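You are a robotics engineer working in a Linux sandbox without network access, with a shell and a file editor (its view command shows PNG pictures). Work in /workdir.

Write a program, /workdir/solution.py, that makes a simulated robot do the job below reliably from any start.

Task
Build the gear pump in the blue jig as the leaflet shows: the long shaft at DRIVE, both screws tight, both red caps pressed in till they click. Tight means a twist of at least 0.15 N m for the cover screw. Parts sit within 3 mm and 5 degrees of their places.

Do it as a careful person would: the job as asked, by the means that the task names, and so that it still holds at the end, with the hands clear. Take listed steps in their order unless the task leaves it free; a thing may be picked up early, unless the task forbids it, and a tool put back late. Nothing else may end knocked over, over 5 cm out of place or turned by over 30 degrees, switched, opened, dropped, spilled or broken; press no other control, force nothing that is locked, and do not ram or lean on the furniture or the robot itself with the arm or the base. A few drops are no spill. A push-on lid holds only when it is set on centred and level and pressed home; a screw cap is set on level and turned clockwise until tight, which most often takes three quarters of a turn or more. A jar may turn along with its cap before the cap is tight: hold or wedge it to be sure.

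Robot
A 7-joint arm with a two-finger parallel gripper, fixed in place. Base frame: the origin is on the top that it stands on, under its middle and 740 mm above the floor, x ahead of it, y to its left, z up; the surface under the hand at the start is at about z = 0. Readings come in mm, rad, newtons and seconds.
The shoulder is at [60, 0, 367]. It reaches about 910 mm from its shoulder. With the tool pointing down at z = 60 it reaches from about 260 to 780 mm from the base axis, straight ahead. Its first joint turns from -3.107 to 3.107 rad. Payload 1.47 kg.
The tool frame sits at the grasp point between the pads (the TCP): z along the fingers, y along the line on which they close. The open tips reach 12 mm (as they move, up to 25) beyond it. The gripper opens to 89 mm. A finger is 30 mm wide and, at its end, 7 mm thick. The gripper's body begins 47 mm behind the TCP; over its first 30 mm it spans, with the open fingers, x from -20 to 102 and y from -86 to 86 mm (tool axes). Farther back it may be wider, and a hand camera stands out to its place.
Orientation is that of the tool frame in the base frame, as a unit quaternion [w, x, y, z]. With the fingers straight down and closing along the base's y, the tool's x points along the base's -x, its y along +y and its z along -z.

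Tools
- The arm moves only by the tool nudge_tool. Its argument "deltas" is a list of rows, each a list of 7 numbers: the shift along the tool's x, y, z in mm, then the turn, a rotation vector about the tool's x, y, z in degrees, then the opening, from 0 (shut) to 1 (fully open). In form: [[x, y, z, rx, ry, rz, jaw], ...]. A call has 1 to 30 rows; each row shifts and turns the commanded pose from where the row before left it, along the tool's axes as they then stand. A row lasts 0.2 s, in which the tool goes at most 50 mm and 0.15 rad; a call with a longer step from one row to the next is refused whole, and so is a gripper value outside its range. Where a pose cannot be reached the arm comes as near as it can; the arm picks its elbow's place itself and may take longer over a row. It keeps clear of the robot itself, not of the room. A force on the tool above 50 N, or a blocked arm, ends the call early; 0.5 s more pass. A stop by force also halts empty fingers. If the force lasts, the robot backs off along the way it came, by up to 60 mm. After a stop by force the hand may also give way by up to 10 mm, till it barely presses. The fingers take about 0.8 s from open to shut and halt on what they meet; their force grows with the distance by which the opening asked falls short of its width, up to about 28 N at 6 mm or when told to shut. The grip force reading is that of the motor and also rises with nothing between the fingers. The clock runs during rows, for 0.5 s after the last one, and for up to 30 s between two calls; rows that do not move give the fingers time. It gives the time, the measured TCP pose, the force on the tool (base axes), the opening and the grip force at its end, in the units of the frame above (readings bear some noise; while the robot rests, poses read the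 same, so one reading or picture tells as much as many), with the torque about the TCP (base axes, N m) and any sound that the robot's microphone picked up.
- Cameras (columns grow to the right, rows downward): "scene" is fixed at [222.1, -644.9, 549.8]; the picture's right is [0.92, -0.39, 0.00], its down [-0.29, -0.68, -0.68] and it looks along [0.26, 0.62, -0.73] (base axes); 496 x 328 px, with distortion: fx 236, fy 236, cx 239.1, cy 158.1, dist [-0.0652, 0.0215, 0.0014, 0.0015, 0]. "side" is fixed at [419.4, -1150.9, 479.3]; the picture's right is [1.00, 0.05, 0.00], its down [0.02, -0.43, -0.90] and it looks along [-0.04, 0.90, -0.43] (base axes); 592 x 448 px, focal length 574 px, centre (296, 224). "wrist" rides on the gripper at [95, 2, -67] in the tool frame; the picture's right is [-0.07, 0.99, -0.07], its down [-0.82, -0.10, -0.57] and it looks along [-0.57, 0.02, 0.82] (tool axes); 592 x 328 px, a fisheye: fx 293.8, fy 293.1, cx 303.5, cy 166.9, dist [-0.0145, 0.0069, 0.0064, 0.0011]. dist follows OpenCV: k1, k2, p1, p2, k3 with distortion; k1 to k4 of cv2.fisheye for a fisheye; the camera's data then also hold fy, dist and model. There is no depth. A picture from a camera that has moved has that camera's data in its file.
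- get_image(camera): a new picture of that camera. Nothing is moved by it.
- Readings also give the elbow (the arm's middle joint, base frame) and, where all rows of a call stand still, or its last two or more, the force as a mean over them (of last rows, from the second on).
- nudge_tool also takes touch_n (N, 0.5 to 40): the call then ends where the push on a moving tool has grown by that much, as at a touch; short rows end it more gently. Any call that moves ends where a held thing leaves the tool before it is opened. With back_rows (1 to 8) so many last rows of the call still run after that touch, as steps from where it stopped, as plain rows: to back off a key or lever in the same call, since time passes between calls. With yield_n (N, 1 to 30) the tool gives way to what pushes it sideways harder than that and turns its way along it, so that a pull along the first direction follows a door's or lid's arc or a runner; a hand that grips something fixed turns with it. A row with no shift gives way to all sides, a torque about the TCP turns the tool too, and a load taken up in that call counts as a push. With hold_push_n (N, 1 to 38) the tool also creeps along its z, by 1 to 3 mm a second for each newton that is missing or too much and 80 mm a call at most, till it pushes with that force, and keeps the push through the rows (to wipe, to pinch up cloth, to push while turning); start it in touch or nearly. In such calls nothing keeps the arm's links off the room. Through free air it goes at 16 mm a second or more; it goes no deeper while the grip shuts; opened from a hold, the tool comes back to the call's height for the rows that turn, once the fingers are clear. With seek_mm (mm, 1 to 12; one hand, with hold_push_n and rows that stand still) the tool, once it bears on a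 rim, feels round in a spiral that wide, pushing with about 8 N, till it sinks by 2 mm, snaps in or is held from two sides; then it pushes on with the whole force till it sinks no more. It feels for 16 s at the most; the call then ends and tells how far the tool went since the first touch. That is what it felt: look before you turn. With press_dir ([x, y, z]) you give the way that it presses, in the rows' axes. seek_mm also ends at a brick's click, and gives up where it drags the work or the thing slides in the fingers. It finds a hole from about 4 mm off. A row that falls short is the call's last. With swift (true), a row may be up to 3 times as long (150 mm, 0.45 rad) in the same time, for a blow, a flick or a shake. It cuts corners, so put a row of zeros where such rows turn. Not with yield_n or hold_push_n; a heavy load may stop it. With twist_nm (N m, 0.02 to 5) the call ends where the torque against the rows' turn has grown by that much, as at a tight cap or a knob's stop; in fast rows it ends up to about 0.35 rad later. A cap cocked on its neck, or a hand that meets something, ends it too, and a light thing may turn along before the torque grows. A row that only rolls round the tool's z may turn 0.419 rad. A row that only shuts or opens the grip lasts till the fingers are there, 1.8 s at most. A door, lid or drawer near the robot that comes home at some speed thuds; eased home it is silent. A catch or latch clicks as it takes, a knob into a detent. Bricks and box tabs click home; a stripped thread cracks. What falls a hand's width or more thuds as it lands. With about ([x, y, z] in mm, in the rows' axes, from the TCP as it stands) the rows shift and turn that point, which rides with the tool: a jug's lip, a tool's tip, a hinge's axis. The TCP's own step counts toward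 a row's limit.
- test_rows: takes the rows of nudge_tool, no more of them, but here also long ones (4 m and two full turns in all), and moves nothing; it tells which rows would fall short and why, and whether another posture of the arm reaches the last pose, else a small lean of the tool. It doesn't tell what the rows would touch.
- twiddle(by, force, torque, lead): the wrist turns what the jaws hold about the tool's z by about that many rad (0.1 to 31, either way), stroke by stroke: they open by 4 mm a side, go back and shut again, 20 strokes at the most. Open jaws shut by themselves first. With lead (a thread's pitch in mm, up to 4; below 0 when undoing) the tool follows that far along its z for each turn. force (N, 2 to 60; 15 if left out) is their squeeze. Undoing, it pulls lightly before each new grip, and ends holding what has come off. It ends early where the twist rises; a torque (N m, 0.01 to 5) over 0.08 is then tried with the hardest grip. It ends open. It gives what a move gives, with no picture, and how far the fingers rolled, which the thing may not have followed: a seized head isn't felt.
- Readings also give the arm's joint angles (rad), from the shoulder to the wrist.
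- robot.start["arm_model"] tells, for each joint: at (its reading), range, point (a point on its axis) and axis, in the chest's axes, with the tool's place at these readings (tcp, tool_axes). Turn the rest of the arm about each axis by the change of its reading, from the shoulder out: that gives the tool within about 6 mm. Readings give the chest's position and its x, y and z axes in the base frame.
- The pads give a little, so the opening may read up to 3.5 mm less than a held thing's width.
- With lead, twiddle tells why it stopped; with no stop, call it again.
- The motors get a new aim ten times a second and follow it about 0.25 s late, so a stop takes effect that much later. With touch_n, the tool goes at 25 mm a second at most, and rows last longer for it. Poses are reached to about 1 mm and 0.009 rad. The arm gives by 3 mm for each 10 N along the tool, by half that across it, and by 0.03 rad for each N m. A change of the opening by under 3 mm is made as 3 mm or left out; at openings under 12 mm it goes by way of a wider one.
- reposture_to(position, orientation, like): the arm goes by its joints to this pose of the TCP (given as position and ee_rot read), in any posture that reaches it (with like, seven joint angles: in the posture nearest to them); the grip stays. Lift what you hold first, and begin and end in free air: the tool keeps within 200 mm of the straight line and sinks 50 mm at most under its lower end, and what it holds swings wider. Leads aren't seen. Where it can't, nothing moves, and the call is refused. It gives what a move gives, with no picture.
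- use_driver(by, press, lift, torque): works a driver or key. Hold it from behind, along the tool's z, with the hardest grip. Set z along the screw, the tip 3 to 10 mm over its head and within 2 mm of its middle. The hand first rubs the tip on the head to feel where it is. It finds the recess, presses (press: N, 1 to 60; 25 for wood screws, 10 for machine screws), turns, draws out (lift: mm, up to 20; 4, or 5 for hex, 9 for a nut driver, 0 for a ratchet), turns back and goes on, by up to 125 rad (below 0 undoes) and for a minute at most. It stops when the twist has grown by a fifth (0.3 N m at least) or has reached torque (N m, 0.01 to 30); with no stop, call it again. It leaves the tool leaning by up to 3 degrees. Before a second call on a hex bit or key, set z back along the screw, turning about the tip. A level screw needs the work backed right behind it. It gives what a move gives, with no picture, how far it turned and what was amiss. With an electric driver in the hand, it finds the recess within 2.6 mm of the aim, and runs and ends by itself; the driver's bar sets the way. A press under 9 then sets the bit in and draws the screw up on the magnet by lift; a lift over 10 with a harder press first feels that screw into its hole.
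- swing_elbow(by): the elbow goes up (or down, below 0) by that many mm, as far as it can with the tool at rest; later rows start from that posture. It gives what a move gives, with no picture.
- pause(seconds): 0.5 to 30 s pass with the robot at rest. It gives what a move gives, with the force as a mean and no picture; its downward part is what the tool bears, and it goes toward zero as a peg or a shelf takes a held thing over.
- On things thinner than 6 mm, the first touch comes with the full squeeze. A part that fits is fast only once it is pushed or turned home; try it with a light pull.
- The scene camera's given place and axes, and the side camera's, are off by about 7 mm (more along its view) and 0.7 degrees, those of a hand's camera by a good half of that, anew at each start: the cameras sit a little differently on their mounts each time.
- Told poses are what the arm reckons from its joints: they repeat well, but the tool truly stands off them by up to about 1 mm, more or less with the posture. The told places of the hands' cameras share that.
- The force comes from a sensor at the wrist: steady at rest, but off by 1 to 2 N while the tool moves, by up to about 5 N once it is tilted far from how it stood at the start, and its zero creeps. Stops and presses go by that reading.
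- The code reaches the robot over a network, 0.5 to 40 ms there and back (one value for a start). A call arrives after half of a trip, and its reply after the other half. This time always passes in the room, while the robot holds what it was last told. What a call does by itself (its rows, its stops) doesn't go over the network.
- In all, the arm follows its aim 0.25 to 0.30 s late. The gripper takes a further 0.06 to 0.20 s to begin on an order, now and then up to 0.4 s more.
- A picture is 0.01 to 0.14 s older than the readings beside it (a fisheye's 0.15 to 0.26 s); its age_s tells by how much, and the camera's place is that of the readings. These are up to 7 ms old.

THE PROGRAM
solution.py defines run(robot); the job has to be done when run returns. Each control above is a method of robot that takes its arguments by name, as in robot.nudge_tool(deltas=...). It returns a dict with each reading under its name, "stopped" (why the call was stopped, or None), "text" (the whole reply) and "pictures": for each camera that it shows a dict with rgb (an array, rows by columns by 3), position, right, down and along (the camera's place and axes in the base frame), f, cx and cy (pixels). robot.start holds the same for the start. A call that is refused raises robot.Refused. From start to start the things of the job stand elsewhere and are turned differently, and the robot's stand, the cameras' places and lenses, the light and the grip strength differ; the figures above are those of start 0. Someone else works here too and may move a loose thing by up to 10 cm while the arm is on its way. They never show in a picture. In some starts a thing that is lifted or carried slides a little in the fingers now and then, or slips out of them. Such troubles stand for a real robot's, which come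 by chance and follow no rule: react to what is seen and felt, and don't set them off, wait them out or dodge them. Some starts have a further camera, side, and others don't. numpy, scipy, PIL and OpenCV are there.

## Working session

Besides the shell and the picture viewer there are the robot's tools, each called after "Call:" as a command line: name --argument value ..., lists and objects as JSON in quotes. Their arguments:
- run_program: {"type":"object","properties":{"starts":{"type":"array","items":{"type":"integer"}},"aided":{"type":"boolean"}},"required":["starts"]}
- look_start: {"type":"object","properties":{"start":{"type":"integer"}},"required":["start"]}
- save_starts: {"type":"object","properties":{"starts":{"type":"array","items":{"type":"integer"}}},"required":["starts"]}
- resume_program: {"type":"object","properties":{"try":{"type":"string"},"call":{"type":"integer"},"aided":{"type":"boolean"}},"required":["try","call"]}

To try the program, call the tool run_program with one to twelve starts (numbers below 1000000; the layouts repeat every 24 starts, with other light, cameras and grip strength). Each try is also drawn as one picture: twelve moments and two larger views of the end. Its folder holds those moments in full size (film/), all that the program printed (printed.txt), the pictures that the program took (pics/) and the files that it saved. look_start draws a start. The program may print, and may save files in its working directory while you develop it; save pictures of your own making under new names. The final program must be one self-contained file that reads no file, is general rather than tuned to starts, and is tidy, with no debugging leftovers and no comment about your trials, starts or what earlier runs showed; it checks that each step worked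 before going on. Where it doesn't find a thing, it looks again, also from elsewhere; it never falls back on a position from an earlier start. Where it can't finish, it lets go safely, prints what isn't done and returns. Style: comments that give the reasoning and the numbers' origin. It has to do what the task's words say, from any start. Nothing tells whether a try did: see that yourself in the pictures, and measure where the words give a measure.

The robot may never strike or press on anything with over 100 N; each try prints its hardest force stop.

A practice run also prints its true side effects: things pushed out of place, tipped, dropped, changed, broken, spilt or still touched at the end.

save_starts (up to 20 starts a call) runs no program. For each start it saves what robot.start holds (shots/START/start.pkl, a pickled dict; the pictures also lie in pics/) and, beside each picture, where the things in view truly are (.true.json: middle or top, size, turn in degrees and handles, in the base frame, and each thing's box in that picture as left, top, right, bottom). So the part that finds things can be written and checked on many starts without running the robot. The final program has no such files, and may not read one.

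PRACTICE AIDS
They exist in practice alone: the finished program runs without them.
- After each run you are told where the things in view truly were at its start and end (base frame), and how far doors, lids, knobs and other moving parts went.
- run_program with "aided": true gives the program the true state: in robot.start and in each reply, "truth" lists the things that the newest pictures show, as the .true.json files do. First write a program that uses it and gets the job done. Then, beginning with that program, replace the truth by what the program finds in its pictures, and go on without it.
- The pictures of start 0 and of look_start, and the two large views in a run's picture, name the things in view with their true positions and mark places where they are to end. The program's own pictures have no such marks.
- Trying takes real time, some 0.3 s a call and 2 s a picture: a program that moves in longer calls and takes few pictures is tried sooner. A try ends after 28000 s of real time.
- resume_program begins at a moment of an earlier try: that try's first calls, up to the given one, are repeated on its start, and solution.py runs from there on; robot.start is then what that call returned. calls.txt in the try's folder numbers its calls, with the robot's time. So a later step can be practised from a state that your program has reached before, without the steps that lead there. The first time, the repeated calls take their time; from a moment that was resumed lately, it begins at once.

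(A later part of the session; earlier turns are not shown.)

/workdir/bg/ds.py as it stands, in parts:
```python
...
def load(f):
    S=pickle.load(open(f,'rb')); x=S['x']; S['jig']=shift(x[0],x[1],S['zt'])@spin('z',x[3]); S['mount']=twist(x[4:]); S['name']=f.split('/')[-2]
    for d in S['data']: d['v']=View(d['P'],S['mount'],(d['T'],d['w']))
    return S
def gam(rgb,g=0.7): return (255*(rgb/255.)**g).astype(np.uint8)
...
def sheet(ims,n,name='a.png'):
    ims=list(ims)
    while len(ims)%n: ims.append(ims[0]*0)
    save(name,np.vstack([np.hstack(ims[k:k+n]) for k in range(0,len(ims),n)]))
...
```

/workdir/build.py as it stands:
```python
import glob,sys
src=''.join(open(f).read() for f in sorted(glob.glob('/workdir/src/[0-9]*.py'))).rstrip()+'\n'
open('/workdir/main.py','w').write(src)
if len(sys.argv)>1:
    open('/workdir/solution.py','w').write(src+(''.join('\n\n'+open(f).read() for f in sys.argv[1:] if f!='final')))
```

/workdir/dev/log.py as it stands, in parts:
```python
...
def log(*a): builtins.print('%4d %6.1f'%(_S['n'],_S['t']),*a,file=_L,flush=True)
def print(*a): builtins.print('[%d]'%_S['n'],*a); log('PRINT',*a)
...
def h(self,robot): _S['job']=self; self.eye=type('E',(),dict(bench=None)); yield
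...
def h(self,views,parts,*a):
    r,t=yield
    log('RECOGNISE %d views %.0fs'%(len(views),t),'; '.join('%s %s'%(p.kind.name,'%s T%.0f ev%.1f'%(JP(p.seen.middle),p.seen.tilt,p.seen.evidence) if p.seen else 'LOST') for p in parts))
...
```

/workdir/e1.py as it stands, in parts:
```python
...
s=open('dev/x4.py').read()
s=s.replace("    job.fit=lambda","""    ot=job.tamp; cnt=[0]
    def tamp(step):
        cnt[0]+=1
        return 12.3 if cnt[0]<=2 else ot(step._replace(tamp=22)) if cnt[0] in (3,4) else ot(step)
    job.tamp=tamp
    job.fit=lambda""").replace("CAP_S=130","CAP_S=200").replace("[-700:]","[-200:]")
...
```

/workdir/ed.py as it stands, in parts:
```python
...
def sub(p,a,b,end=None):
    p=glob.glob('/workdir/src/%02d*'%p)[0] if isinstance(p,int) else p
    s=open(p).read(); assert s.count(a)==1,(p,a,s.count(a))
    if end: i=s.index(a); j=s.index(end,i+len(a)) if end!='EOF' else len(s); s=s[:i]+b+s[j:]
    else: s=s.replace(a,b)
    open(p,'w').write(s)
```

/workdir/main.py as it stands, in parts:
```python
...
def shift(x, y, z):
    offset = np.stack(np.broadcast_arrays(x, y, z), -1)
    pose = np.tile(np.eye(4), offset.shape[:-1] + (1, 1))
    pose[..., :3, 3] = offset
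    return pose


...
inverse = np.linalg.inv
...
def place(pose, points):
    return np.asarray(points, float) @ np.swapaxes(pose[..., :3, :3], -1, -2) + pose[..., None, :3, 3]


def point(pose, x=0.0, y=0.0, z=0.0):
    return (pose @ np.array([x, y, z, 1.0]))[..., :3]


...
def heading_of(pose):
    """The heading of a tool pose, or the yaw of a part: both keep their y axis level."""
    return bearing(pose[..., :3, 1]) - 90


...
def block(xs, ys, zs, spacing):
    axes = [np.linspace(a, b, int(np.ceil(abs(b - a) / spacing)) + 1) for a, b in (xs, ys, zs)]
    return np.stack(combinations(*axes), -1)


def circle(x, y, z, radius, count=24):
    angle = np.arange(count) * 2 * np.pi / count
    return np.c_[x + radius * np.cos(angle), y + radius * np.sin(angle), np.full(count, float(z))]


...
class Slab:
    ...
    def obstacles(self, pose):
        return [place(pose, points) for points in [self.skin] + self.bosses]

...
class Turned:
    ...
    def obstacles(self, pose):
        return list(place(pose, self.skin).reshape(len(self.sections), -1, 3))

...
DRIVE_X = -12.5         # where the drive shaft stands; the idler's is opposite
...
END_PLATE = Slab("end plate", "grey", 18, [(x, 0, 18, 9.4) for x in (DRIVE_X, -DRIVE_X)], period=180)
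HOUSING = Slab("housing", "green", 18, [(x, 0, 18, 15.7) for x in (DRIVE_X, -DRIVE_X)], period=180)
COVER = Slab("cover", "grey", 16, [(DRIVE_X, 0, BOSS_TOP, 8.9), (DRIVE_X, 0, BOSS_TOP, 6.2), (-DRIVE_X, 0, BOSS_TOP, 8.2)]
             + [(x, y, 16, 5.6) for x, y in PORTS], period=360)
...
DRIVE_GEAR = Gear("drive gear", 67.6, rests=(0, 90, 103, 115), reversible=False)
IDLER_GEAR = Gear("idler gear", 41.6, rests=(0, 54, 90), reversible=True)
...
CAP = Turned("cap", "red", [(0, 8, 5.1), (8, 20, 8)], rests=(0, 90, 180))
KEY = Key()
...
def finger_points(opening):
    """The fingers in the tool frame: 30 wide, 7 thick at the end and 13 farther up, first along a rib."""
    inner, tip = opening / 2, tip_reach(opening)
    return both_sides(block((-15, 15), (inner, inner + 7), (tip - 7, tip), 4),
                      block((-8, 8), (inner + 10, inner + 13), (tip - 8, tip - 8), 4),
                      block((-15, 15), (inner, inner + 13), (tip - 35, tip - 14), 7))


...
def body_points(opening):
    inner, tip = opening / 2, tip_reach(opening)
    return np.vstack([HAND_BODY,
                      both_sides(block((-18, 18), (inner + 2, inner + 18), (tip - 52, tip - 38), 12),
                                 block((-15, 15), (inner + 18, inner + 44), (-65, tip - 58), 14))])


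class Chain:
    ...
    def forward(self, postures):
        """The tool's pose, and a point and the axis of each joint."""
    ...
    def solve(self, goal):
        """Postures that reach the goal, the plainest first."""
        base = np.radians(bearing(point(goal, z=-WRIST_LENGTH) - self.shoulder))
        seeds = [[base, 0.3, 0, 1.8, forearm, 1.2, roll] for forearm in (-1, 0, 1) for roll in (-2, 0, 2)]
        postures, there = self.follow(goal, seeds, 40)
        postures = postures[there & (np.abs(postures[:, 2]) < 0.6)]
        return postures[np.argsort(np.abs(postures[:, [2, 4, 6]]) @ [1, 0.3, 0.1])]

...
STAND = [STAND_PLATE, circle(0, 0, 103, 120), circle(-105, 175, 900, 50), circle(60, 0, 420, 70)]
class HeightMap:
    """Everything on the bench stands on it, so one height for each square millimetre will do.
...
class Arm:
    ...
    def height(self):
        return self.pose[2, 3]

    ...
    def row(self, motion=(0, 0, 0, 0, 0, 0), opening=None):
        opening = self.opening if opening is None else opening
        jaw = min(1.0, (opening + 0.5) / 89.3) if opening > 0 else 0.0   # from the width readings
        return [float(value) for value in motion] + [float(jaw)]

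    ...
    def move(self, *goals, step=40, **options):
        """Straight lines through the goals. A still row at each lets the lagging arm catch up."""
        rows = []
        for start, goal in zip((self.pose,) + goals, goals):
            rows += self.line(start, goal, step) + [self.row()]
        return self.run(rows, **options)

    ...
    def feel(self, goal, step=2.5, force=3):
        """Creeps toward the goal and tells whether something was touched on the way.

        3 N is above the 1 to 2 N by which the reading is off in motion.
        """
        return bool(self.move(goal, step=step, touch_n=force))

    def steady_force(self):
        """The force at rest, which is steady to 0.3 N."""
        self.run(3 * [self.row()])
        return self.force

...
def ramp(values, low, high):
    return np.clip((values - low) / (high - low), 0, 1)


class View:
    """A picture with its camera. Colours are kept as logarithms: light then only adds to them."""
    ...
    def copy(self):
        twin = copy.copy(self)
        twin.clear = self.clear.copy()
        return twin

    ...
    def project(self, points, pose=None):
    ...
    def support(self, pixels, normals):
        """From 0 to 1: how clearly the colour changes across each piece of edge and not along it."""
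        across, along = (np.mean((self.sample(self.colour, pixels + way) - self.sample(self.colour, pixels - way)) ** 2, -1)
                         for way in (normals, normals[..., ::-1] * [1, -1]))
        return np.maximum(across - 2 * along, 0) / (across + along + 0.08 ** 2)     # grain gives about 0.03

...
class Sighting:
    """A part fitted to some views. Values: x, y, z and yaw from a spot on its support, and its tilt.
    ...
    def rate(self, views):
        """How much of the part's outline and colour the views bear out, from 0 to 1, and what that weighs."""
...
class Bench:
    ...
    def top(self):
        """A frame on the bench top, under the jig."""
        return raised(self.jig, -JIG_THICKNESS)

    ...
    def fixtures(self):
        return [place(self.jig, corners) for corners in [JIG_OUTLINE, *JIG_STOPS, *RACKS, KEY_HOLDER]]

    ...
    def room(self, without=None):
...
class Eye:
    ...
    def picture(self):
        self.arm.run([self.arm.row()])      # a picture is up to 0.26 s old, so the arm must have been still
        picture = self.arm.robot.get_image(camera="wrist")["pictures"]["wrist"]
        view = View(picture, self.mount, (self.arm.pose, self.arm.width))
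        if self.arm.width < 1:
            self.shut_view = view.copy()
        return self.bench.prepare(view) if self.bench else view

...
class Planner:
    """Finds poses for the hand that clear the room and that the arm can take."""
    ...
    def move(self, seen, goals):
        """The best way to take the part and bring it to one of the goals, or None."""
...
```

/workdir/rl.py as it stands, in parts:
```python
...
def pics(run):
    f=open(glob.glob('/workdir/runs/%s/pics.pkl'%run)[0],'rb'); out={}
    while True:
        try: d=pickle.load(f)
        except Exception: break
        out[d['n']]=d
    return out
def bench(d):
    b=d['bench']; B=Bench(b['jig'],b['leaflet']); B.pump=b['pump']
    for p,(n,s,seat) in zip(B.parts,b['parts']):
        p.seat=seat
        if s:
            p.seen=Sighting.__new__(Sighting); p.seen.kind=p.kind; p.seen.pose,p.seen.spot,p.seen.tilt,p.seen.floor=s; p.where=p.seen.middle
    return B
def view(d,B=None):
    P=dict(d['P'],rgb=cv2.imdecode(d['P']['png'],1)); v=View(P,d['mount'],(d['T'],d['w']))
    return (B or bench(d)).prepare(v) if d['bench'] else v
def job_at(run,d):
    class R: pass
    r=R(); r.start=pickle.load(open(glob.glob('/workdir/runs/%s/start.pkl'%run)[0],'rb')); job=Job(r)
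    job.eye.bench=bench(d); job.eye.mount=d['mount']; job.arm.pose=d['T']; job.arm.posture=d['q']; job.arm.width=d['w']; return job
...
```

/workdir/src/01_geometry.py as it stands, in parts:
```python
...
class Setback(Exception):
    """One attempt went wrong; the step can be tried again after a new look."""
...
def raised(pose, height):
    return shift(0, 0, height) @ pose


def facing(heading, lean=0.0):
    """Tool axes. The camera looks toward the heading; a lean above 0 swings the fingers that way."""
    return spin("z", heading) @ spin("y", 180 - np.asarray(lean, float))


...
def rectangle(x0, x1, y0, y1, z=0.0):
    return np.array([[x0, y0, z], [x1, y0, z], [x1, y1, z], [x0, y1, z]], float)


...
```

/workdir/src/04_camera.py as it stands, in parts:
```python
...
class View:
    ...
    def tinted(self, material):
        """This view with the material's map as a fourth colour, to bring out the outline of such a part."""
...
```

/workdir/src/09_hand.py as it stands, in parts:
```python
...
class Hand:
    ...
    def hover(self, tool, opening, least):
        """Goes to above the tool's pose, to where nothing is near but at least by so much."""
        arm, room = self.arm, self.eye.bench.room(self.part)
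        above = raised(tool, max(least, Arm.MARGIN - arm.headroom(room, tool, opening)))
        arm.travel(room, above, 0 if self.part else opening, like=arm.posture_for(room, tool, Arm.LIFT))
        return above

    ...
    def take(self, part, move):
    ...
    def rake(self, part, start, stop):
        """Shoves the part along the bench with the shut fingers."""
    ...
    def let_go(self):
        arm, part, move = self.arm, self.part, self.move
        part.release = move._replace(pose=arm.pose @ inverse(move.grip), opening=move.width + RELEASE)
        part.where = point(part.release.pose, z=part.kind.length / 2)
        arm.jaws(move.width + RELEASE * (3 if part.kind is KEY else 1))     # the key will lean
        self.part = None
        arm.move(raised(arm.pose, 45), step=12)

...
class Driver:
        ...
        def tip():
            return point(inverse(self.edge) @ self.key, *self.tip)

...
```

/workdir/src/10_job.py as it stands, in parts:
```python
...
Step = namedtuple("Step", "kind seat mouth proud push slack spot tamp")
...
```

View /workdir/v/a.png

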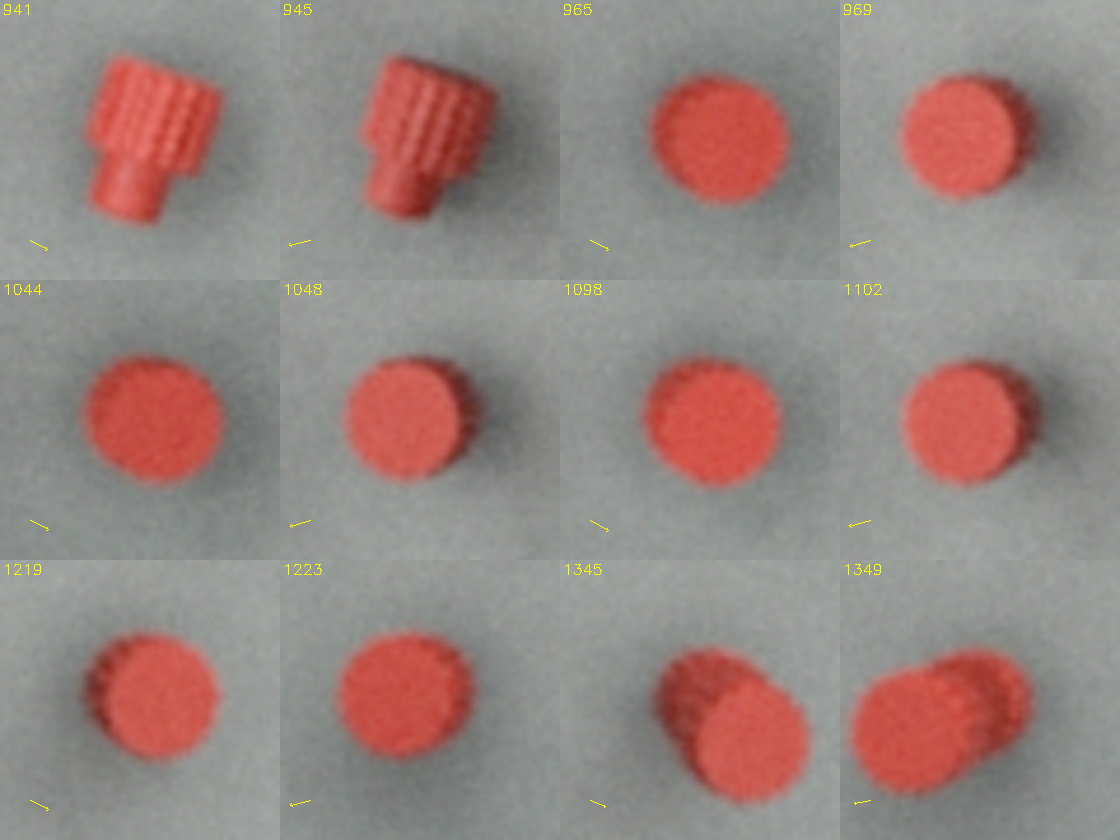

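```bash
cd /workdir && sed -n '/^class Sighting/,/^class Propped/p' src/05_search.py; cat rl.py | head -40
```

```text
class Sighting:
    """A part fitted to some views. Values: x, y, z and yaw from a spot on its support, and its tilt.

    What lies below the floor is hidden in a hole.
    """

    def __init__(self, views, kind, spot, tilt=0, floor=-np.inf, reaches=(4, 2.5, 1.5)):
        self.kind, self.spot, self.floor = kind, spot, floor
        # A lying gear may be propped on something or hang over an edge, so its tilt is left open.
        spread = [3, 3, 0.1, 10, 2 if tilt and isinstance(kind, Gear) else 0.01]
        values, _ = fit_edges(views, self, [0, 0, 0, 0, tilt], spread, reaches)
        self.fitted = self.poses(values, views[0])[0]
        self.quality, self.evidence = self.rate(views)
        # Each view is off by up to a millimetre, which the fit takes up as a false height.
        # So the part is slid along the line of sight, back onto its support.
        ray = sum(unit(point(self.fitted, z=kind.length / 2) - view.eye) for view in views) @ spot[:3, :3]
        self.spot = spot @ shift(*values[:3] - ray * values[2] / ray[2]) @ spin("z", values[3])
        self.tilt = values[4]
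        self.pose = self.spot @ kind.resting(self.tilt)

    def poses(self, values, view):
        return self.spot @ shift(*values[:3]) @ spin("z", values[3]) @ self.kind.resting(values[4]), view.pose

    def again(self, views):
        return Sighting(views, self.kind, self.spot, self.tilt)

    def edges(self, pose, view):
        edges = self.kind.edges(point(inverse(pose), *view.eye))
        return edges[place(pose, edges[:, :3])[:, 2] > self.floor]

    @property
    def middle(self):
        return point(self.pose, z=self.kind.length / 2)

    def overlaps(self, other):
        """No two parts can bring their axes within 8 mm, and no two gears their teeth within 24."""
        if isinstance(self.kind, Gear) and isinstance(other.kind, Gear):
            if np.linalg.norm((point(self.pose, z=21) - point(other.pose, z=21))[:2]) < 22:
                return True
        mine, theirs = (place(s.pose, block((0, 0), (0, 0), (4, s.kind.length - 4), 4))[:, :2] for s in (self, other))
        return np.linalg.norm(mine[:, None] - theirs, axis=2).min() < (7 if self.kind is SCREW else 10)

    def rate(self, views):
        """How much of the part's outline and colour the views bear out, from 0 to 1, and what that weighs."""
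        found, length, fits = 0, 1e-9, {}
        for view in views:
            eye = point(inverse(self.fitted), *view.eye)
            edges = self.edges(self.fitted, view)
            pixels, normals = view.trace(self.fitted, edges)
            lengths = apparent_lengths(edges, eye) * view.shows(pixels)
            found, length = found + lengths @ view.support(pixels, normals), length + lengths.sum()
            for name, points in self.kind.swatches(eye).items():
                pixels = view.project(place(self.fitted, points))
                fits.setdefault(name, []).extend(view.sample(view.materials[name], pixels)[view.shows(pixels)] / 255)
        quality = found / length * np.prod([ramp(sum(values) / (len(values) + 1), 0.15, 0.6) for values in fits.values()])
        # Clutter alone reaches a quality of about 0.2; of two good fits the larger explains more.
        return quality, (quality - 0.2) * np.sqrt(length / len(views))


class Propped(Sighting):
from ds import *
import sys,time
KINDS={k.name:k for k in NAMES.values()}
def pics(run):
    f=open(glob.glob('/workdir/runs/%s/pics.pkl'%run)[0],'rb'); out={}
    while True:
        try: d=pickle.load(f)
        except Exception: break
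        out[d['n']]=d
    return out
def bench(d):
    b=d['bench']; B=Bench(b['jig'],b['leaflet']); B.pump=b['pump']
    for p,(n,s,seat) in zip(B.parts,b['parts']):
        p.seat=seat
        if s:
            p.seen=Sighting.__new__(Sighting); p.seen.kind=p.kind; p.seen.pose,p.seen.spot,p.seen.tilt,p.seen.floor=s; p.where=p.seen.middle
    return B
def view(d,B=None):
    P=dict(d['P'],rgb=cv2.imdecode(d['P']['png'],1)); v=View(P,d['mount'],(d['T'],d['w']))
    return (B or bench(d)).prepare(v) if d['bench'] else v
def job_at(run,d):
    class R: pass
    r=R(); r.start=pickle.load(open(glob.glob('/workdir/runs/%s/start.pkl'%run)[0],'rb')); job=Job(r)
    job.eye.bench=bench(d); job.eye.mount=d['mount']; job.arm.pose=d['T']; job.arm.posture=d['q']; job.arm.width=d['w']; return job
def overlay(d,k=1):
    v=view(d); im=cv2.resize(gam(v.picture['rgb']),None,fx=k,fy=k,interpolation=cv2.INTER_CUBIC)
    if d['bench']:
        B=bench(d); L=[(p.kind,p.seen.pose if p.seen else B.pump@p.seat) for p in B.parts if p.seen or (p.seat is not None and (p is B.top_slab() or p.seat[2,3]+p.kind.length>=B.top_slab().seat[2,3]+17))]
        if d['held']: L.append((KINDS[d['held'][0]],d['T']@inverse(d['held'][1][1])))
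        for kind,pose in L:
            e=kind.edges(point(inverse(pose),*v.eye)); px=v.project(place(pose,e[:,:3]))
            for p,s in zip((px+.5)*k-.5,v.shows(px)): cv2.circle(im,tuple(np.round(p*16).astype(int).tolist()),7,(0,255,255) if s else (255,0,255),-1,cv2.LINE_AA,4)
    cv2.putText(im,str(d['n']),(2,14),0,.5,(255,255,0),1); return im
if __name__=='__main__':
    D=pics(sys.argv[1]); ns=[int(n) for n in sys.argv[2:]]
    sheet([overlay(D[n],2 if len(ns)==1 else 1) for n in ns],min(2,len(ns)))
```

```bash
cd /workdir && python3 build.py >/dev/null; sed -n '/^def fit_edges/,/^def \|^class /p' src/04_camera.py; cat > t64.py <<'E'
"""standing caps: both hypotheses, from close views in runs"""
from rl import *
import re
for run in sorted(glob.glob('runs/0[345]*_start*')):
    run=run[5:]
    try: L=open('runs/%s/log.txt'%run).read().splitlines()
    except: continue
    hits=[(int(l.split()[0]),m) for l in L if 'RECOGNISE 2 views' in l for m in re.findall(r'cap \[ *([-\d.]+) +([-\d.]+) +([-\d.]+) *\] T(-?0|180) ',l)]
    hits=[h for h in hits if abs(float(h[1][2]))<1]
    if not hits: continue
    D=pics(run)
    for n,m in hits[:4]:
        ks=sorted(k for k in D if k<=n)[-2:]
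        try: B=bench(D[ks[-1]]); V=[view(D[k],B).tinted('red') for k in ks]
        except Exception as e: continue
        out=[]
        for tilt in (0,180):
            best=max((Sighting(V,CAP,B.top@shift(float(m[0])+dx,float(m[1])+dy,0),tilt) for dx in (-2,0,2) for dy in (-2,0,2)),key=lambda s:s.evidence)
            out.append('T%d q%.2f ev%.1f dz%.1f'%(tilt,best.quality,best.evidence,best.fitted[2,3]-best.pose[2,3]))
        print(run,n,m,out)
E
python3 t64.py 2>&1 | tail -40
```

```text
def fit_edges(views, model, start, spread, reaches):
    """Moves a model till its edges lie on those of the pictures.

    model.poses(values, view) gives the thing's pose and the camera's, model.edges(pose, view) the
    edges that can be seen. The spread says how far each value is expected to be from its start.
    Returns the values and the share of the edges that were found within a pixel.
    """
    values = start = np.array(start, float)
    for reach in reaches:
        matches = []
        for view in views:
            pose, view.pose = model.poses(values, view)
            edges = model.edges(pose, view)
            pixels, normals = view.trace(pose, edges)
            seen = view.shows(pixels) & (apparent_lengths(edges, point(inverse(pose), *view.eye)) > 0.8)
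            if seen.any():
                matches.append((view, edges[seen, :3], normals[seen],
                                *view.find_edges(pixels[seen], normals[seen], reach)))
        if not matches:
            return values, 0.0
        weights = np.concatenate([match[-1] for match in matches])

        def misses(trial):
            rows = []
            for view, points, normals, found, _ in matches:
                pose, camera = model.poses(trial, view)
                rows.append(((view.project(place(pose, points), camera) - found) * normals).sum(1))
            return np.concatenate(rows)

        values = least_squares(lambda trial: np.r_[misses(trial) * weights, 0.3 * (trial - start) / spread],
                               values, loss="cauchy", f_scale=max(0.4, reach / 4), max_nfev=12).x
    return values, float(np.mean(weights * (np.abs(misses(values)) < 1)))


# ---------------------------------------------------------------------------------------------
# The jig
# ---------------------------------------------------------------------------------------------
# Its frame sits in the middle of its top, with the DRIVE mark on the -y side.

JIG_THICKNESS = 10
JIG_OUTLINE = rectangle(-75, 75, -45, 45)
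JIG_STOPS = ([rectangle(47, 56, -16, 16, 10) * [x, 1, 1] for x in (-1, 1)]
             + [rectangle(26, 42, 28, 36, 10) * [x, y, 1] for x in (-1, 1) for y in (-1, 1)])
DRIVE_MARK = np.array([[DRIVE_X - 5.5, -36.3, 0], [DRIVE_X + 5.5, -36.3, 0], [DRIVE_X, -28.8, 0]])

# The racks are bolted down with the jig: their tops, and for each kind of part its holes as
# (x, y, bottom, top).
RACKS = [rectangle(130, 320, -35, -5, 12), rectangle(135, 265, -132, -88, 8), rectangle(125, 220, 56, 84, 6)]
KEY_HOLDER = rectangle(282, 338, 55, 95, 40)
KEY_HANDLE = rectangle(272, 348, 64, 86, 111)
GEAR_HOLES = [(170, -110, -4, 8), (230, -110, -4, 8)]
RACK_HOLES = {DOWEL: [(159, -20, -6, 12), (203, -20, -6, 12)], SCREW: [(247, -20, -6, 12), (291, -20, -6, 12)],
              CAP: [(150, 70, -2, 6), (195, 70, -2, 6)], DRIVE_GEAR: GEAR_HOLES, IDLER_GEAR: GEAR_HOLES,
              KEY: [(310, 75, -6, 40)]}


class JigModel:
039_start23 1082 ('5.6', '-131.7', '0.', '0') ['T0 q0.86 ev5.0 dz-0.1', 'T180 q0.86 ev5.2 dz7.8']
044_start50 842 ('-0.', '-129.9', '0.', '-0') ['T0 q0.88 ev5.2 dz-0.6', 'T180 q0.83 ev5.1 dz7.2']
051_start75 969 ('-9.2', '140.3', '0.', '180') ['T0 q0.87 ev5.2 dz1.4', 'T180 q0.86 ev5.4 dz9.2']
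051_start75 1048 ('-9.1', '140.3', '0.', '180') ['T0 q0.86 ev5.1 dz1.6', 'T180 q0.86 ev5.4 dz8.9']
051_start75 1102 ('-6.7', '141.1', '0.', '180') ['T0 q0.87 ev5.2 dz0.1', 'T180 q0.85 ev5.3 dz8.1']
051_start75 1223 ('338.6', '-120.1', '0.', '180') ['T0 q0.89 ev5.2 dz0.1', 'T180 q0.88 ev5.5 dz8.3']
```

```bash
cd /workdir && W=200 ./lg 051_start75 1364 1369; W=200 ./lg 051_start73 376 381; grep -h "blocked\|above 50\|stopped in row" runs/051_start75/log.txt | grep -v "changed by as much" | cut -c1-250 | head; cat > t65.py <<'E'
from rl import *
for run in sorted(glob.glob('runs/051_start*')):
    run=run[5:]; D=pics(run); d=D[max(D)]; job=job_at(run,d); B=job.bench; Ji=inverse(B.jig)
    E=np.array([place(Ji,job.arm.chain.forward(x['q'])[1][0]) for x in D.values()]); ks=list(D)
    k=E[:,3,1].argmax(); j=E[:,5,1].argmax()
    print(run,'shoulder',point(Ji,*job.arm.chain.shoulder).round(),'leaflet',point(Ji@B.leaflet).round(),'%.0f'%heading_of(Ji@B.leaflet),'elbow max y',E[k,3].round(),ks[k],'wrist',E[j,5].round(),ks[j])
E
python3 t65.py; head -c 1500 runs/051_start75/calls.txt | head -8
```

```text
1365 2223.5 fit/find/search_near/sweep/picture PIC
1365 2223.5 RECOGNISE 6 views 1s cap LOST
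1365 2223.5 RECOGNISE 6 views 0s cap LOST
1365 2223.5 RECOGNISE 6 views 0s cap LOST
1365 2223.5 RECOGNISE 6 views 0s cap LOST
1365 2223.5 RECOGNISE 6 views 0s cap LOST
1365 2223.5 RECOGNISE 6 views 0s cap LOST
1365 2223.5 RECOGNISE 6 views 0s cap LOST
1365 2223.5 MOVE cap 0s seat=(0, 17.4, 44) pick h119 l-0 place h56 l0 w16.0 open26.0 short1.8 top in tool [-0. -0. 13.] [-0.2 17.9 45.3]
1366 2227.5 fit/advance/take/approach/hover/travel/cross [340.2 -124.4 63.1] F [-0.2 0.8 0.7] T -0.12 -0.02 0.00 w 0.0 
1367 2228.5 fit/advance/take/approach/hover/travel [340.2 -124.2 52.2] F [-3.1 -2.1 12.6] T -0.28 0.22 0.00 w 26.9 
1367 2228.5 PRINT cap: the arm did not get to its pose ()
1368 2229.7 fit/find/close_views/travel/glide [339.2 -123. 62.5] F [-0.1 0.7 0.4] T -0.10 0.00 0.00 w 25.8 
1369 2233.3 fit/find/close_views/travel/cross [399. -135.7 84.9] F [-0.1 0.4 0.7] T -0.04 0.04 -0.01 w 25.8 
 376 503.2 fit/advance/take/grasp/jaws [71.7 -125. 48.5] F [-0.6 -0.6 0.2] T 0.03 -0.15 -0.01 w 11.6 
 377 505.1 fit/advance/take/withdraw [71.8 -125. 73.9] F [-0.9 0. -0.8] T -0.01 -0.16 0.00 w 11.6 
 378 506.3 fit/advance/insert/hover/travel/glide [71.7 -124.9 103.5] F [-0.6 -0.2 -0.8] T 0.02 -0.13 -0.02 w 11.6 
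 379 508.7 fit/advance/insert/hover/travel [-8.2 -5.1 112.4] F [1.8 -9.5 8.] T -0.64 -0.30 0.01 w 15.2 
 379 508.7 PRINT drive gear: the arm did not get to its pose ()
 380 511.2 fit/clear_hand/lay_down/hover/travel [-0.7 -115.5 66.3] F [0. -0.9 10.9] T -0.13 -0.04 0.01 w 11.6 
 381 512.1 fit/clear_hand/lay_down [-1.2 -117.4 65.8] F [0.2 2.1 7.3] T 0.21 -0.13 -0.03 w 11.6 
 781 1200.0    tighten_screws/drive/tighten/turn [ 33.2 -19.7 171.1] F [0.3 0.1 1. ] T -0.03 -0.08 0.02 w 18.0 stopped in row 5: the torque grew by the amount asked; the commanded pose is now the measured one
 781 1200.0 TURN 60 yaw -79 depth 4.4 twist 0.02 F [0.3 0.1 1. ] tip [ 0.6 -3.3] head [ 33.4 -15.8  59.5] stopped in row 5: the torque g
 880 1402.5    tighten_screws/drive/tighten/turn [-32.8  14.5 170.9] F [-0.5  0.1  1.4] T 0.00 -0.09 0.03 w 18.0 stopped in row 4: the torque grew by the amount asked; the commanded pose is now the measured one
 880 1402.5 TURN 60 yaw -71 depth 5.8 twist 0.01 F [-0.5  0.1  1.4] tip [ 0.6 -1.8] head [-32.5  16.1  60.6] stopped in row 4: the torque g
1285 2096.4    fit/find/close_views/visit/travel/glide [240.3 192.5 179.8] F [-0.3  0.5  0. ] T -0.08 -0.02 0.01 w 0.0 stopped in row 7: the arm was blocked (forearm on something outside); the commanded pose is now the measured one
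1929 3107.1    fit/advance/lay_down/hover/travel/glide [ 24.4 121.3 145.2] F [ 0.3  1.7 -0.1] T -0.17 0.04 -0.18 w 0.0 stopped in row 5: the held thing left the tool; the commanded pose is now the measured one heard: thud
051_start71 shoulder [-400.  -11.  362.] leaflet [-16. 198. -10.] -6 elbow max y [-252.  159.  556.] 728 wrist [-108.  192.  343.] 557
051_start72 shoulder [-430.   23.  357.] leaflet [ 64. 214. -10.] 6 elbow max y [-251.  152.  558.] 510 wrist [184. 181. 373.] 544
051_start73 shoulder [-409.   -2.  365.] leaflet [120. 193. -10.] 3 elbow max y [-254.  173.  548.] 686 wrist [178. 170. 374.] 719
051_start74 shoulder [-412.   65.  365.] leaflet [ 34. 217. -10.] -1 elbow max y [-318.  157.  632.] 509 wrist [-165.  265.  426.] 1699
051_start75 shoulder [491. 216. 365.] leaflet [-30. 221. -10.] -2 elbow max y [344. 309. 607.] 1625 wrist [338. 333. 284.] 995
051_start76 shoulder [-445.    3.  364.] leaflet [ 52. 215. -10.] -3 elbow max y [-247.  160.  522.] 678 wrist [-499.  200.  365.] 79
051_start77 shoulder [-354.   33.  361.] leaflet [-94. 232. -10.] -1 elbow max y [-296.  152.  628.] 93 wrist [-260.  230.  287.] 93
051_start78 shoulder [-418.   13.  364.] leaflet [-64. 199. -10.] 0 elbow max y [-246.  185.  536.] 528 wrist [179. 175. 371.] 565
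051_start79 shoulder [-491.   24.  358.] leaflet [-18. 242. -10.] -4 elbow max y [-270.  134.  524.] 544 wrist [126. 142. 379.] 579
051_start80 shoulder [-391.  -24.  367.] leaflet [ 53. 213. -10.] -18 elbow max y [-255.  177.  538.] 652 wrist [-214.  311.  422.] 1861
1 1.4 s nudge_tool
2 4.8 s reposture_to
3 6.4 s nudge_tool
4 7.2 s nudge_tool
5 7.2 s get_image
6 9.3 s nudge_tool
7 10.1 s nudge_tool
8 10.1 s get_image
```

```bash
cd /workdir && W=200 ./lg 051_start75 1276 1287 | cut -c1-130; python3 - <<'E'
from rl import *
ims=[]
for run,n in [('051_start80',1470),('051_start75',None)]:
    D=pics(run); d=D[n or max(D)]; B=bench(d)
    st=pickle.load(open('runs/%s/start.pkl'%run,'rb'))
    vs=[view(d)] if n else []
    vs+=[View(p) for k,p in st['pictures'].items() if k!='wrist']
    for v in vs[:2]:
        im=gam(v.picture['rgb']).copy()
        for y,c in ((400,(255,0,0)),(450,(0,255,0)),(500,(0,0,255))):
            for p in v.project(place(B.jig,block((-600,700),(y,y),(-10,-10),25))): 
                if np.isfinite(p).all() and np.abs(p).max()<2000: cv2.circle(im,tuple(p.round().astype(int).tolist()),1,c,-1)
        ims.append(cv2.resize(im,(620,400)))
sheet(ims,2)
E
```

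```text
1276 2073.4 fit/advance/make_room/rake/approach/hover/travel/glide [218.7 215.2 120.2] F [-0.3 0.3 0.2] T -0.04 -0.01 -0.03 w 0.0 
1277 2076.1 fit/advance/make_room/rake/approach/hover/travel/cross [136.4 186.1 121.] F [-0.7 0.5 0.3] T -0.07 -0.07 0.02 w 0.0 
1278 2077.3 fit/advance/make_room/rake/approach/hover/travel [137.7 186.3 45.7] F [-0.1 0.2 0.1] T -0.03 0.00 0.01 w 0.0 
1279 2078.3 fit/advance/make_room/rake/approach/settle [137.1 186.9 45.8] F [-0.2 0.5 0.] T -0.07 -0.01 0.01 w 0.0 
1280 2079.3 fit/advance/make_room/rake/approach/settle [135.9 186.4 46.7] F [-0.3 0.5 0.2] T -0.07 -0.02 0.01 w 0.0 
1281 2081.9 fit/advance/make_room/rake/feel [137.6 185.9 14.1] F [-0.5 0.5 0.8] T -0.06 -0.01 0.01 w 0.0 stopped in row 10: the fo
1282 2082.9 fit/advance/make_room/rake [137.9 186.2 15.2] F [-0.4 0.7 0.3] T -0.09 -0.02 0.01 w 0.0 
1283 2089.0 fit/advance/make_room/rake/feel [243.7 185.9 14.7] F [-0.2 0.6 0.5] T -0.07 0.00 0.00 w 0.0 
1284 2091.0 fit/advance/make_room/rake/withdraw [243.8 186.4 39.2] F [-0.6 0.5 0.1] T -0.07 -0.06 0.02 w 0.0 
1285 2096.4 fit/find/close_views/travel/glide [240.3 192.5 179.8] F [-0.3 0.5 0.] T -0.08 -0.02 0.01 w 0.0 stopped in row 7: the a
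1286 2105.0 fit/find/close_views/travel/cross [271.5 231.9 354.5] F [-0.6 0.5 -0.2] T -0.08 -0.07 -0.02 w 0.0 
1287 2107.2 fit/find/close_views/travel [273.5 232.3 91.4] F [-0.5 0.3 0.5] T -0.05 -0.02 -0.01 w 0.0 
```

View /workdir/v/a.png

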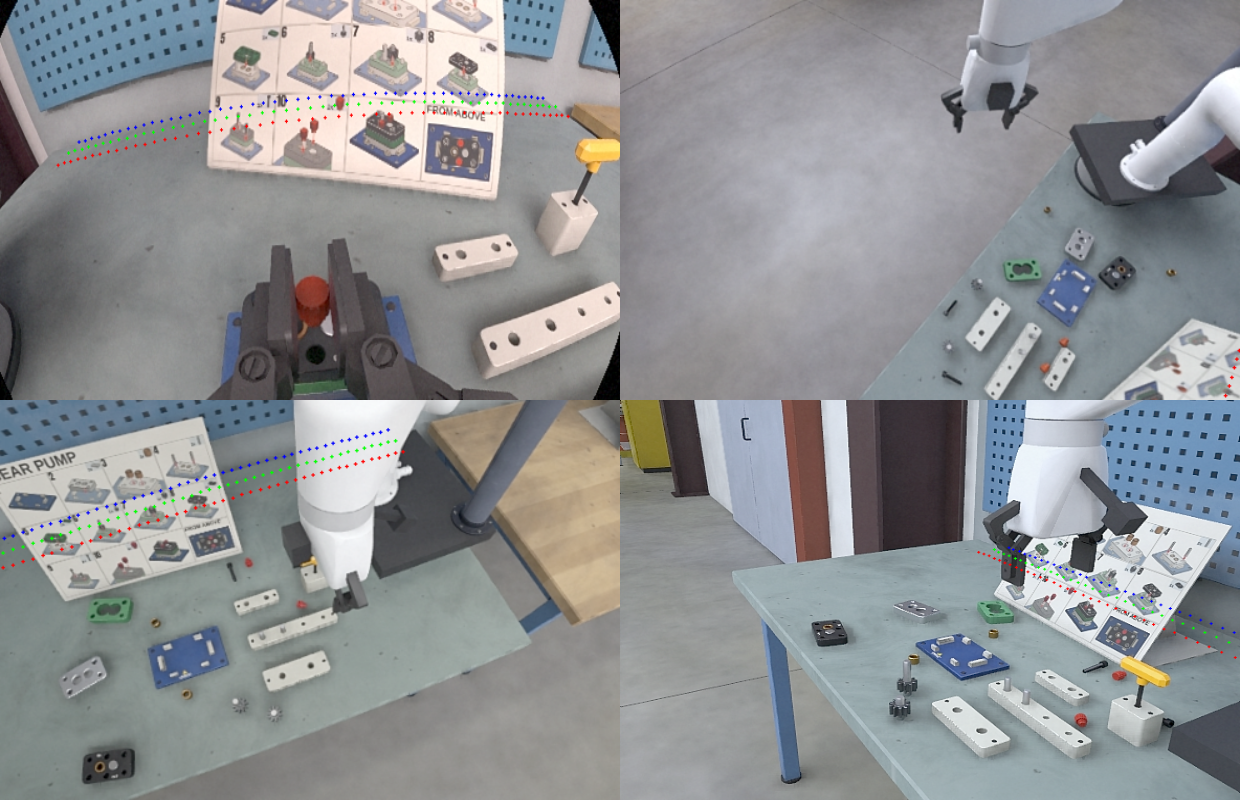

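```bash
cd /workdir && rm -rf v/src_bak9 && cp -r src v/src_bak9 && cat > /tmp/e1.py <<'E'
from ed import sub
# tare
sub(3,'''        self.sounds = ""
        self.take(robot.start)''','''        self.sounds = ""
        self.zero = np.zeros((2, 3))    # the force and the torque that the wrist reads in free air
        self.take(robot.start)''')
sub(3,'''        self.force = np.array(reply["contact_force"])
        self.torque = np.array(reply["wrist_torque"])
''','''        self.force, self.torque = np.array([reply["contact_force"], reply["wrist_torque"]]) - self.zero
''')
sub(3,'''    def steady_force(self):
        """The force at rest, which is steady to 0.3 N."""
        self.run(3 * [self.row()])
        return self.force
''','''    def steady_force(self):
        """The force at rest, which is steady to 0.3 N."""
        self.run(3 * [self.row()])
        return self.force

    def tare(self):
        """To be called in free air. The wrist's zero creeps, and shifts by up to 8 N as the hand tilts."""
        self.zero = self.zero + [self.force, self.torque]
        self.force, self.torque = np.zeros((2, 3))
''')
sub(3,'''            raise Setback(f"the arm did not get to its pose ({self.stopped})")
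''','''            raise Setback(f"the arm did not get to its pose ({self.stopped})")
        self.tare()
''')
sub(3,'''    LIFT = 70 ''','''    SAG = 12            # kept in addition under a held part, which may slide down in the fingers
    LIFT = 70 ''')
sub(3,'''        return place(poses, np.vstack([finger_points(opening), body_points(opening), self.load]))
''','''        hand = place(poses, np.vstack([finger_points(opening), body_points(opening)]))
        return np.concatenate([hand, place(poses, self.load) - [0, 0, self.SAG]], -2)
''')
sub(9,'''        self.first = self.yaw = heading_of(self.key)
        self.tare()
''','''        self.first = self.yaw = heading_of(self.key)
''')
sub(9,'''    def tare(self):
        """Notes what the wrist reads in free air; its zero is off by up to 0.1 N m."""
        self.idle_force, self.idle_torque = self.arm.force, self.arm.torque

''','')
sub(9,'(arm.torque - self.idle_torque + np.cross','(arm.torque + np.cross')
sub(9,'''            self.tare()
''','''            arm.tare()
''')
sub(9,'if arm.force[2] > self.idle_force[2] - 4:','if arm.force[2] > -4 or self.depth < -self.CLEAR:')
sub(10,'[Step(END_PLATE, (0, 0, 0), 10, 0, 8, 3,','[Step(END_PLATE, (0, 0, 0), 10, 0, 10, 3,')
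sub(10,'[Step(HOUSING, (0, 0, 18), 46, 0, 12, 3,','[Step(HOUSING, (0, 0, 18), 46, 0, 16, 3,')
sub(10,'Step(DRIVE_GEAR, (DRIVE_X, 0, 6), 36, 0, 8, 3,','Step(DRIVE_GEAR, (DRIVE_X, 0, 6), 36, 0, 9, 3,')
sub(10,'Step(IDLER_GEAR, (-DRIVE_X, 0, 6), 36, 0, 3.5, 3,','Step(IDLER_GEAR, (-DRIVE_X, 0, 6), 36, 0, 4, 3,')
sub(10,'Step(COVER, (0, 0, 36), 73.6, 0, 14, 3,','Step(COVER, (0, 0, 36), 73.6, 0, 16, 3,')
# laid parts
sub(6,'''        self.seat = None        # its pose''','''        self.laid = None        # its pose as it was put down, till it is looked at again
        self.seat = None        # its pose''')
sub(6,'''        return [points for part in parts if part.seen or part.seat is not None
                for points in part.kind.obstacles(part.seen.pose if part.seen else self.pump @ part.seat)]
''','''        poses = [part.seen.pose if part.seen else part.laid if part.seat is None else self.pump @ part.seat for part in parts]
        return [points for part, pose in zip(parts, poses) if pose is not None for points in part.kind.obstacles(pose)]
''')
sub(6,'''        for part in parts:
            part.seen = None
''','''        for part in parts:
            part.seen = part.laid = None
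''')
sub(9,'''        self.arm.feel(raised(tool, -25), step=2, force=2.5)
        self.let_go()
''','''        self.arm.feel(raised(tool, -25), step=2, force=2.5)
        self.part.laid = self.move.goal
        self.let_go()
''')
sub(9,'''        self.hover(tool, self.move.width, 20)
        self.arm.move(raised(tool, 20), step=15)
''','''        self.hover(tool, self.move.width, 25)
        self.arm.move(raised(tool, 25), step=15)
''')
# floating fits
sub(5,'''        self.quality, self.evidence = self.rate(views)
        # Each view is off by up to a millimetre, which the fit takes up as a false height.
        # So the part is slid along the line of sight, back onto its support.
''','''        self.quality, self.evidence = self.rate(views)
        # Each view is off by up to a millimetre, which the fit takes up as a false height of up to 3. More counts
        # against it: from above, only the height of its head tells which way up a cap stands.
        self.evidence *= 1 - 0.3 * ramp(abs(values[2]), 3, 10)
        # The part is slid along the line of sight, back onto its support.
''')
# wall
sub(6,'''        return HeightMap(self.top[2, 3], STAND + self.fixtures() + leaflet + parts,''','''        return HeightMap(self.top[2, 3], STAND + self.fixtures() + [place(self.jig, BACK_PANEL)] + leaflet + parts,''')
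sub(4,'''GEAR_HOLES = ''','''BACK_PANEL = rectangle(-700, 700, 450, 500, 900)
GEAR_HOLES = ''')
# key
sub(8,'''    """The standing key, its handle in the middle of the pads. Far from the shoulder the hand has to lean."""''',
'''    """The standing key, its handle high up the pads, so that it has far to slide. Far out the hand has to lean."""''')
sub(8,'@ facing(90, lean) @ shift(0, 0, -5)','@ facing(90, lean) @ shift(0, 0, 3)')
sub(9,'''            # The handle starts 16 mm above the pads' end, and 13 mm at the tip is a lean of 7 degrees.
            if self.tip[2] < -8 or''','''            # The handle starts 27 mm above the pads' end, and 13 mm at the tip is a lean of 7 degrees.
            if self.tip[2] < -12 or''')
sub(9,'move.width, 20 - self.driver.tip[2])','move.width, 35)')
sub(9,'move.width, 66 - self.driver.tip[2])','move.width, 70 - self.driver.tip[2])')
sub(9,'''        self.part = None
        arm.move(raised(arm.pose, 45), step=12)
''','''        self.part = None
        if part.kind is KEY and move.step and not self.driver:      # rising fingers would take it along by its handle
            arm.move(arm.pose @ shift(0, 0, -60), step=10)
        arm.move(raised(arm.pose, 45), step=12)
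''')
E
PYTHONPATH=. python3 /tmp/e1.py && python3 build.py && grep -n "idle\|\.force" src/09_hand.py src/10_job.py src/07_looking.py; sed -n '/^def heading_of/,/^def /p;/^def facing/,/^def /p' src/01_geometry.py; cat > t66.py <<'E'
from rl import *
run='051_start75'; D=pics(run); d=D[1275]; job=job_at(run,d); B=job.bench; Ji=inverse(B.jig); arm=job.arm
p=min((p for p in B.parts if p.kind is CAP and p.seen),key=lambda p:np.linalg.norm(point(Ji,*p.seen.middle)-[162,200,0]))
a,b=Planner(arm,B.room(p)).rake(p.seen,B.top)
np.set_printoptions(precision=2,suppress=True)
for T in (a,b,raised(b,70),raised(b,165),raised(b,330)):
    q=arm.chain.solve(T); print(point(Ji@T),'wrist',point(Ji@T,z=-247),q[:1])
print(D[min(k for k in D if k>1287)]['q'])
E
python3 t66.py
```

```text
src/09_hand.py:83:        idle = arm.steady_force()
src/09_hand.py:88:            if (idle - arm.steady_force())[2] > (1.2 if part.kind in (BUSH, DOWEL) else 5.2):
src/09_hand.py:297:        return (arm.torque + np.cross(point(arm.pose) - self.mouth, arm.force) / 1000)[2]
src/09_hand.py:380:            forces.append(arm.force @ self.edge[:3, 0])
src/09_hand.py:409:        relief = arm.give((arm.force - [0, 0, self.PRESS]) * [1.5, 1.5, 1])[0]
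src/09_hand.py:446:                if arm.force[2] > -4 or self.depth < -self.CLEAR:
def facing(heading, lean=0.0):
    """Tool axes. The camera looks toward the heading; a lean above 0 swings the fingers that way."""
    return spin("z", heading) @ spin("y", 180 - np.asarray(lean, float))


def bearing(vector):
def heading_of(pose):
    """The heading of a tool pose, or the yaw of a part: both keep their y axis level."""
    return bearing(pose[..., :3, 1]) - 90


def tilt_of(pose):
[135.29 191.23  16.37] wrist [135.29 123.14 253.8 ] [[ 0.06  0.5   0.    2.47 -0.98  0.34  1.05]]
[243.29 191.23  16.37] wrist [243.29 123.14 253.8 ] [[ 0.05  0.4  -0.    2.73 -1.43  0.28  1.51]]
[243.29 191.23  86.37] wrist [243.29 123.14 323.8 ] [[ 0.13  0.01  0.    2.91 -0.82  0.38  0.95]]
[243.29 191.23 181.37] wrist [243.29 123.14 418.8 ] [[ 0.25 -0.45 -0.    2.93 -0.39  0.78  0.57]]
[243.29 191.23 346.37] wrist [243.29 123.14 583.8 ] [[ 0.31 -0.75  0.    2.61 -0.27  1.38  0.41]]
[-0.03 -0.01  0.02  2.89  2.82  0.04  2.02]
```

```bash
cd /workdir && cat dev/x4.py; cat dev/cands.txt | tail -3; time ./par t19.py 0 1 2 4 5 6 7 8 9 10 11 12 13 14 15 16 17 18 19 20 22 23 27 2>&1 | cut -c1-160 | tail -30; sed -n '1080,1085p' runs/051_start74/calls.txt
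```

```text
import glob
def _pics(run):
    f=open('/workdir/runs/%s/pics.pkl'%run,'rb')
    while True:
        try: d=pickle.load(f)
        except Exception: return
        yield d
def run(robot):
    p=np.array(robot.start['position'])
    best=min(((np.linalg.norm(point(d['T'])-p),r,d['n']) for r in open('/workdir/dev/cands.txt').read().split() for d in _pics(r)))
    print('resume',best); d=next(d for d in _pics(best[1]) if d['n']==best[2]); _S['n']=d['n']
    spy=Spy(robot); spy.start=pickle.load(open('/workdir/runs/%s/start.pkl'%best[1],'rb')); pickle.dump(spy.start,open('start.pkl','wb'))
    job=Job(spy); a=job.arm; a.take(robot.start); a.opening=a.width if a.width>1 else 0
    b=d['bench']; B=job.eye.bench=Bench(b['jig'],b['leaflet']); B.pump=b['pump']; job.eye.mount=d['mount']
    job.eye.shut_view=View(dict(d['P'],rgb=cv2.imdecode(d['P']['png'],1)),d['mount'],(d['T'],d['w']))
    for p,(n,s,seat) in zip(B.parts,b['parts']):
        p.seat=seat
        if s:
            p.seen=Sighting.__new__(Sighting); p.seen.kind=p.kind; p.seen.pose,p.seen.spot,p.seen.tilt,p.seen.floor=s; p.where=p.seen.middle
        if seat is not None:
            step=min((s for s in STEPS if s.kind is p.kind),key=lambda s:np.linalg.norm(point(seat)-s.seat)); job.placed[step]=p
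            if p.kind is not SCREW: job.done.add(step)
    old=job.fit; had=set(job.placed)
    job.fit=lambda step: None if step in had else old(step)
    job.eye.set_up=lambda: None
    _S['cap']=robot.start['time']+CAP_S
    if ONLY_KEY: had|=set(CAP_STEPS)
    try:
        try: job.build(); print('built')
        except CannotFinish as e: print('STOP',e)
        job.retire()
    except Exception: print(''.join(l for l in traceback.format_exc().splitlines(True) if '^^' not in l and '~~' not in l)[-200:])
ONLY_KEY=True; CAP_S=130
046_start64 046_start65 046_start60
0 7s 
2 21s 
5 10s 
7 7s 
9 9s idler gear T54[ 317 -118] a45 LUS
11 7s 
13 8s 
15 8s 
17 18s !!key
19 7s 
22 8s cap T90[119   0] a-40 LPS
27 25s cap T90[262  30] a147 LUS
1 13s cap T90[140  29] a158 LPS
4 23s 
6 8s 
8 27s cap T90[115  51] a-26 LPS
10 9s 
12 14s screw T86[355  28] a9 RLS
14 13s 
16 9s 
18 21s 
20 7s 
23 8s 
1080 1644.8 s reposture_to
1081 1645.8 s nudge_tool
1082 1646.5 s nudge_tool
1083 1646.6 s get_image
1084 1650.6 s reposture_to
1085 1651.5 s nudge_tool
real	2m31.625s
user	4m43.443s
sys	0m1.081s
```

```bash
cd /workdir && cat t19.py | tail -40; python3 t19.py 17 2>&1 | tail -8 | cut -c1-200; grep -n "PIC" runs/051_start74/log.txt | awk '$2>=1078 && $2<=1086'
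```

```text
def test(arg,verbose):
    job,B=from_run(arg) if '_' in arg else mk(*map(int,arg.split(':'))); jy=heading_of(B.jig); out=[]; t0=time.time(); JP=lambda p:point(inverse(B.jig),*p)[:2].round().astype(int)
    for step in STEPS:
        ps=[p for p in B.parts if p.kind is step.kind and p.seen]
        if not ps: out.append(step.kind.name+' lost'); continue
        seq=''; first=None
        for k in range(7):
            part=min(ps,key=lambda p:p.seen.tilt>20); K=part.kind; T=tilt_of(part.seen.pose); room=B.room(part); first=first or '%s T%.0f%s a%.0f'%(K.name,T,JP(part.seen.middle),wrap(bearing(part.seen.pose[:3,2])-jy))
            try:
                m=job.choose_move(part,step)
                if not m:
                    raked(job,part,verbose,put); seq+='R'; continue
                a,b=m.pose@m.grip,m.goal@m.grip
                if verbose: print('   %s T%.0f seat=%s pick h%.0f l%.0f r%.2f place h%.0f l%.0f w%.0f open%.0f short%.0f'%(K.name,T,m.step and m.step.seat[:2],wrap(heading_of(a)-jy),lean_of(a),a[2,1],wrap(heading_of(b)-jy),lean_of(b),m.width,m.opening,m.short),JP(point(m.goal)) if not m.step else '')
                job.arm.load=np.zeros((0,3)); wo=job.hand.way_out(a,m.opening,place(m.pose,K.skin))[1]; trip(job,B.room(),wo@a,m.opening,25)
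                job.arm.load=place(inverse(m.grip),K.skin); trip(job,room,b,m.width,m.step.mouth-m.step.seat[2]+10 if m.step else 15)
            except Setback as e:
                seq+='!!'+str(e)[:22]
                if verbose==2: return job,part,step
                break
            seq+='S' if m.step is step else 'P' if m.step else 'U' if tilt_of(m.goal)<40<T else 'L'
            if m.step is step: break
            tg=tilt_of(m.goal); mid=point(m.goal,z=K.length/2)
            if m.step: put(part,m.goal,0,m.goal[2,3]+7)
            elif tg<40: put(part,shift(*mid[:2],B.top[2,3])@spin('z',heading_of(m.goal)),0)
            else: put(part,shift(*mid[:2],B.top[2,3])@spin('z',bearing(m.goal[:3,2])),min(K.rests,key=lambda x:abs(x-tg)+99*(x==115)) if not(K.reversible and tg>100) else tg)
        else: seq+='!!loop'
        if len(seq)>2: out.append(first+' '+seq)
        part.seen=None; part.seat=shift(*step.seat)@spin('z',np.random.uniform(0,36)*(K is DRIVE_GEAR))
        if step is SCREW_STEPS[-1]:
            P=Planner(job.arm,B.room(B.key)); m=P.move(B.key.seen,job.seat_goals(KEY_BACK))
            if not m: out.append('!!key'); continue
            st=[P.stroke(point(B.pump,*s.spot),m.grip,18)[1] for s in SCREW_STEPS]
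            if min(st)<240: out.append('strokes %s'%st)
    print(arg,'%.0fs'%(time.time()-t0),'; '.join(out),flush=True)
if __name__=='__main__':
    for a in sys.argv[1:]:
        try: test(a,len(sys.argv)==2)
        except Exception as e:
            import traceback; print(a,traceback.format_exc()[-400:])
   cover T0 seat=(0, 0) pick h18 l28 r0.00 place h180 l28 w54 open64 short-0 
   RAKE screw h180 l0 r0.0 [184 -70] [204 -64] [247 -82] [210 -72] [256 -84] [226 -61]
   screw T86 seat=(33, -16) pick h-37 l9 r0.00 place h-100 l-77 w13 open16 short16 
   screw T86 seat=None pick h133 l-2 r0.00 place h-32 l-2 w8 open18 short-0 [ -30 -117]
   screw T86 seat=(-33, 16) pick h148 l-5 r0.00 place h180 l-91 w13 open23 short8 
   cap T0 seat=(0, 17.4) pick h-144 l0 r0.00 place h-124 l0 w16 open26 short-0 
   cap T90 seat=(0, -17.4) pick h-85 l-1 r0.00 place h-90 l-91 w16 open26 short1 
17 19s !!key
```

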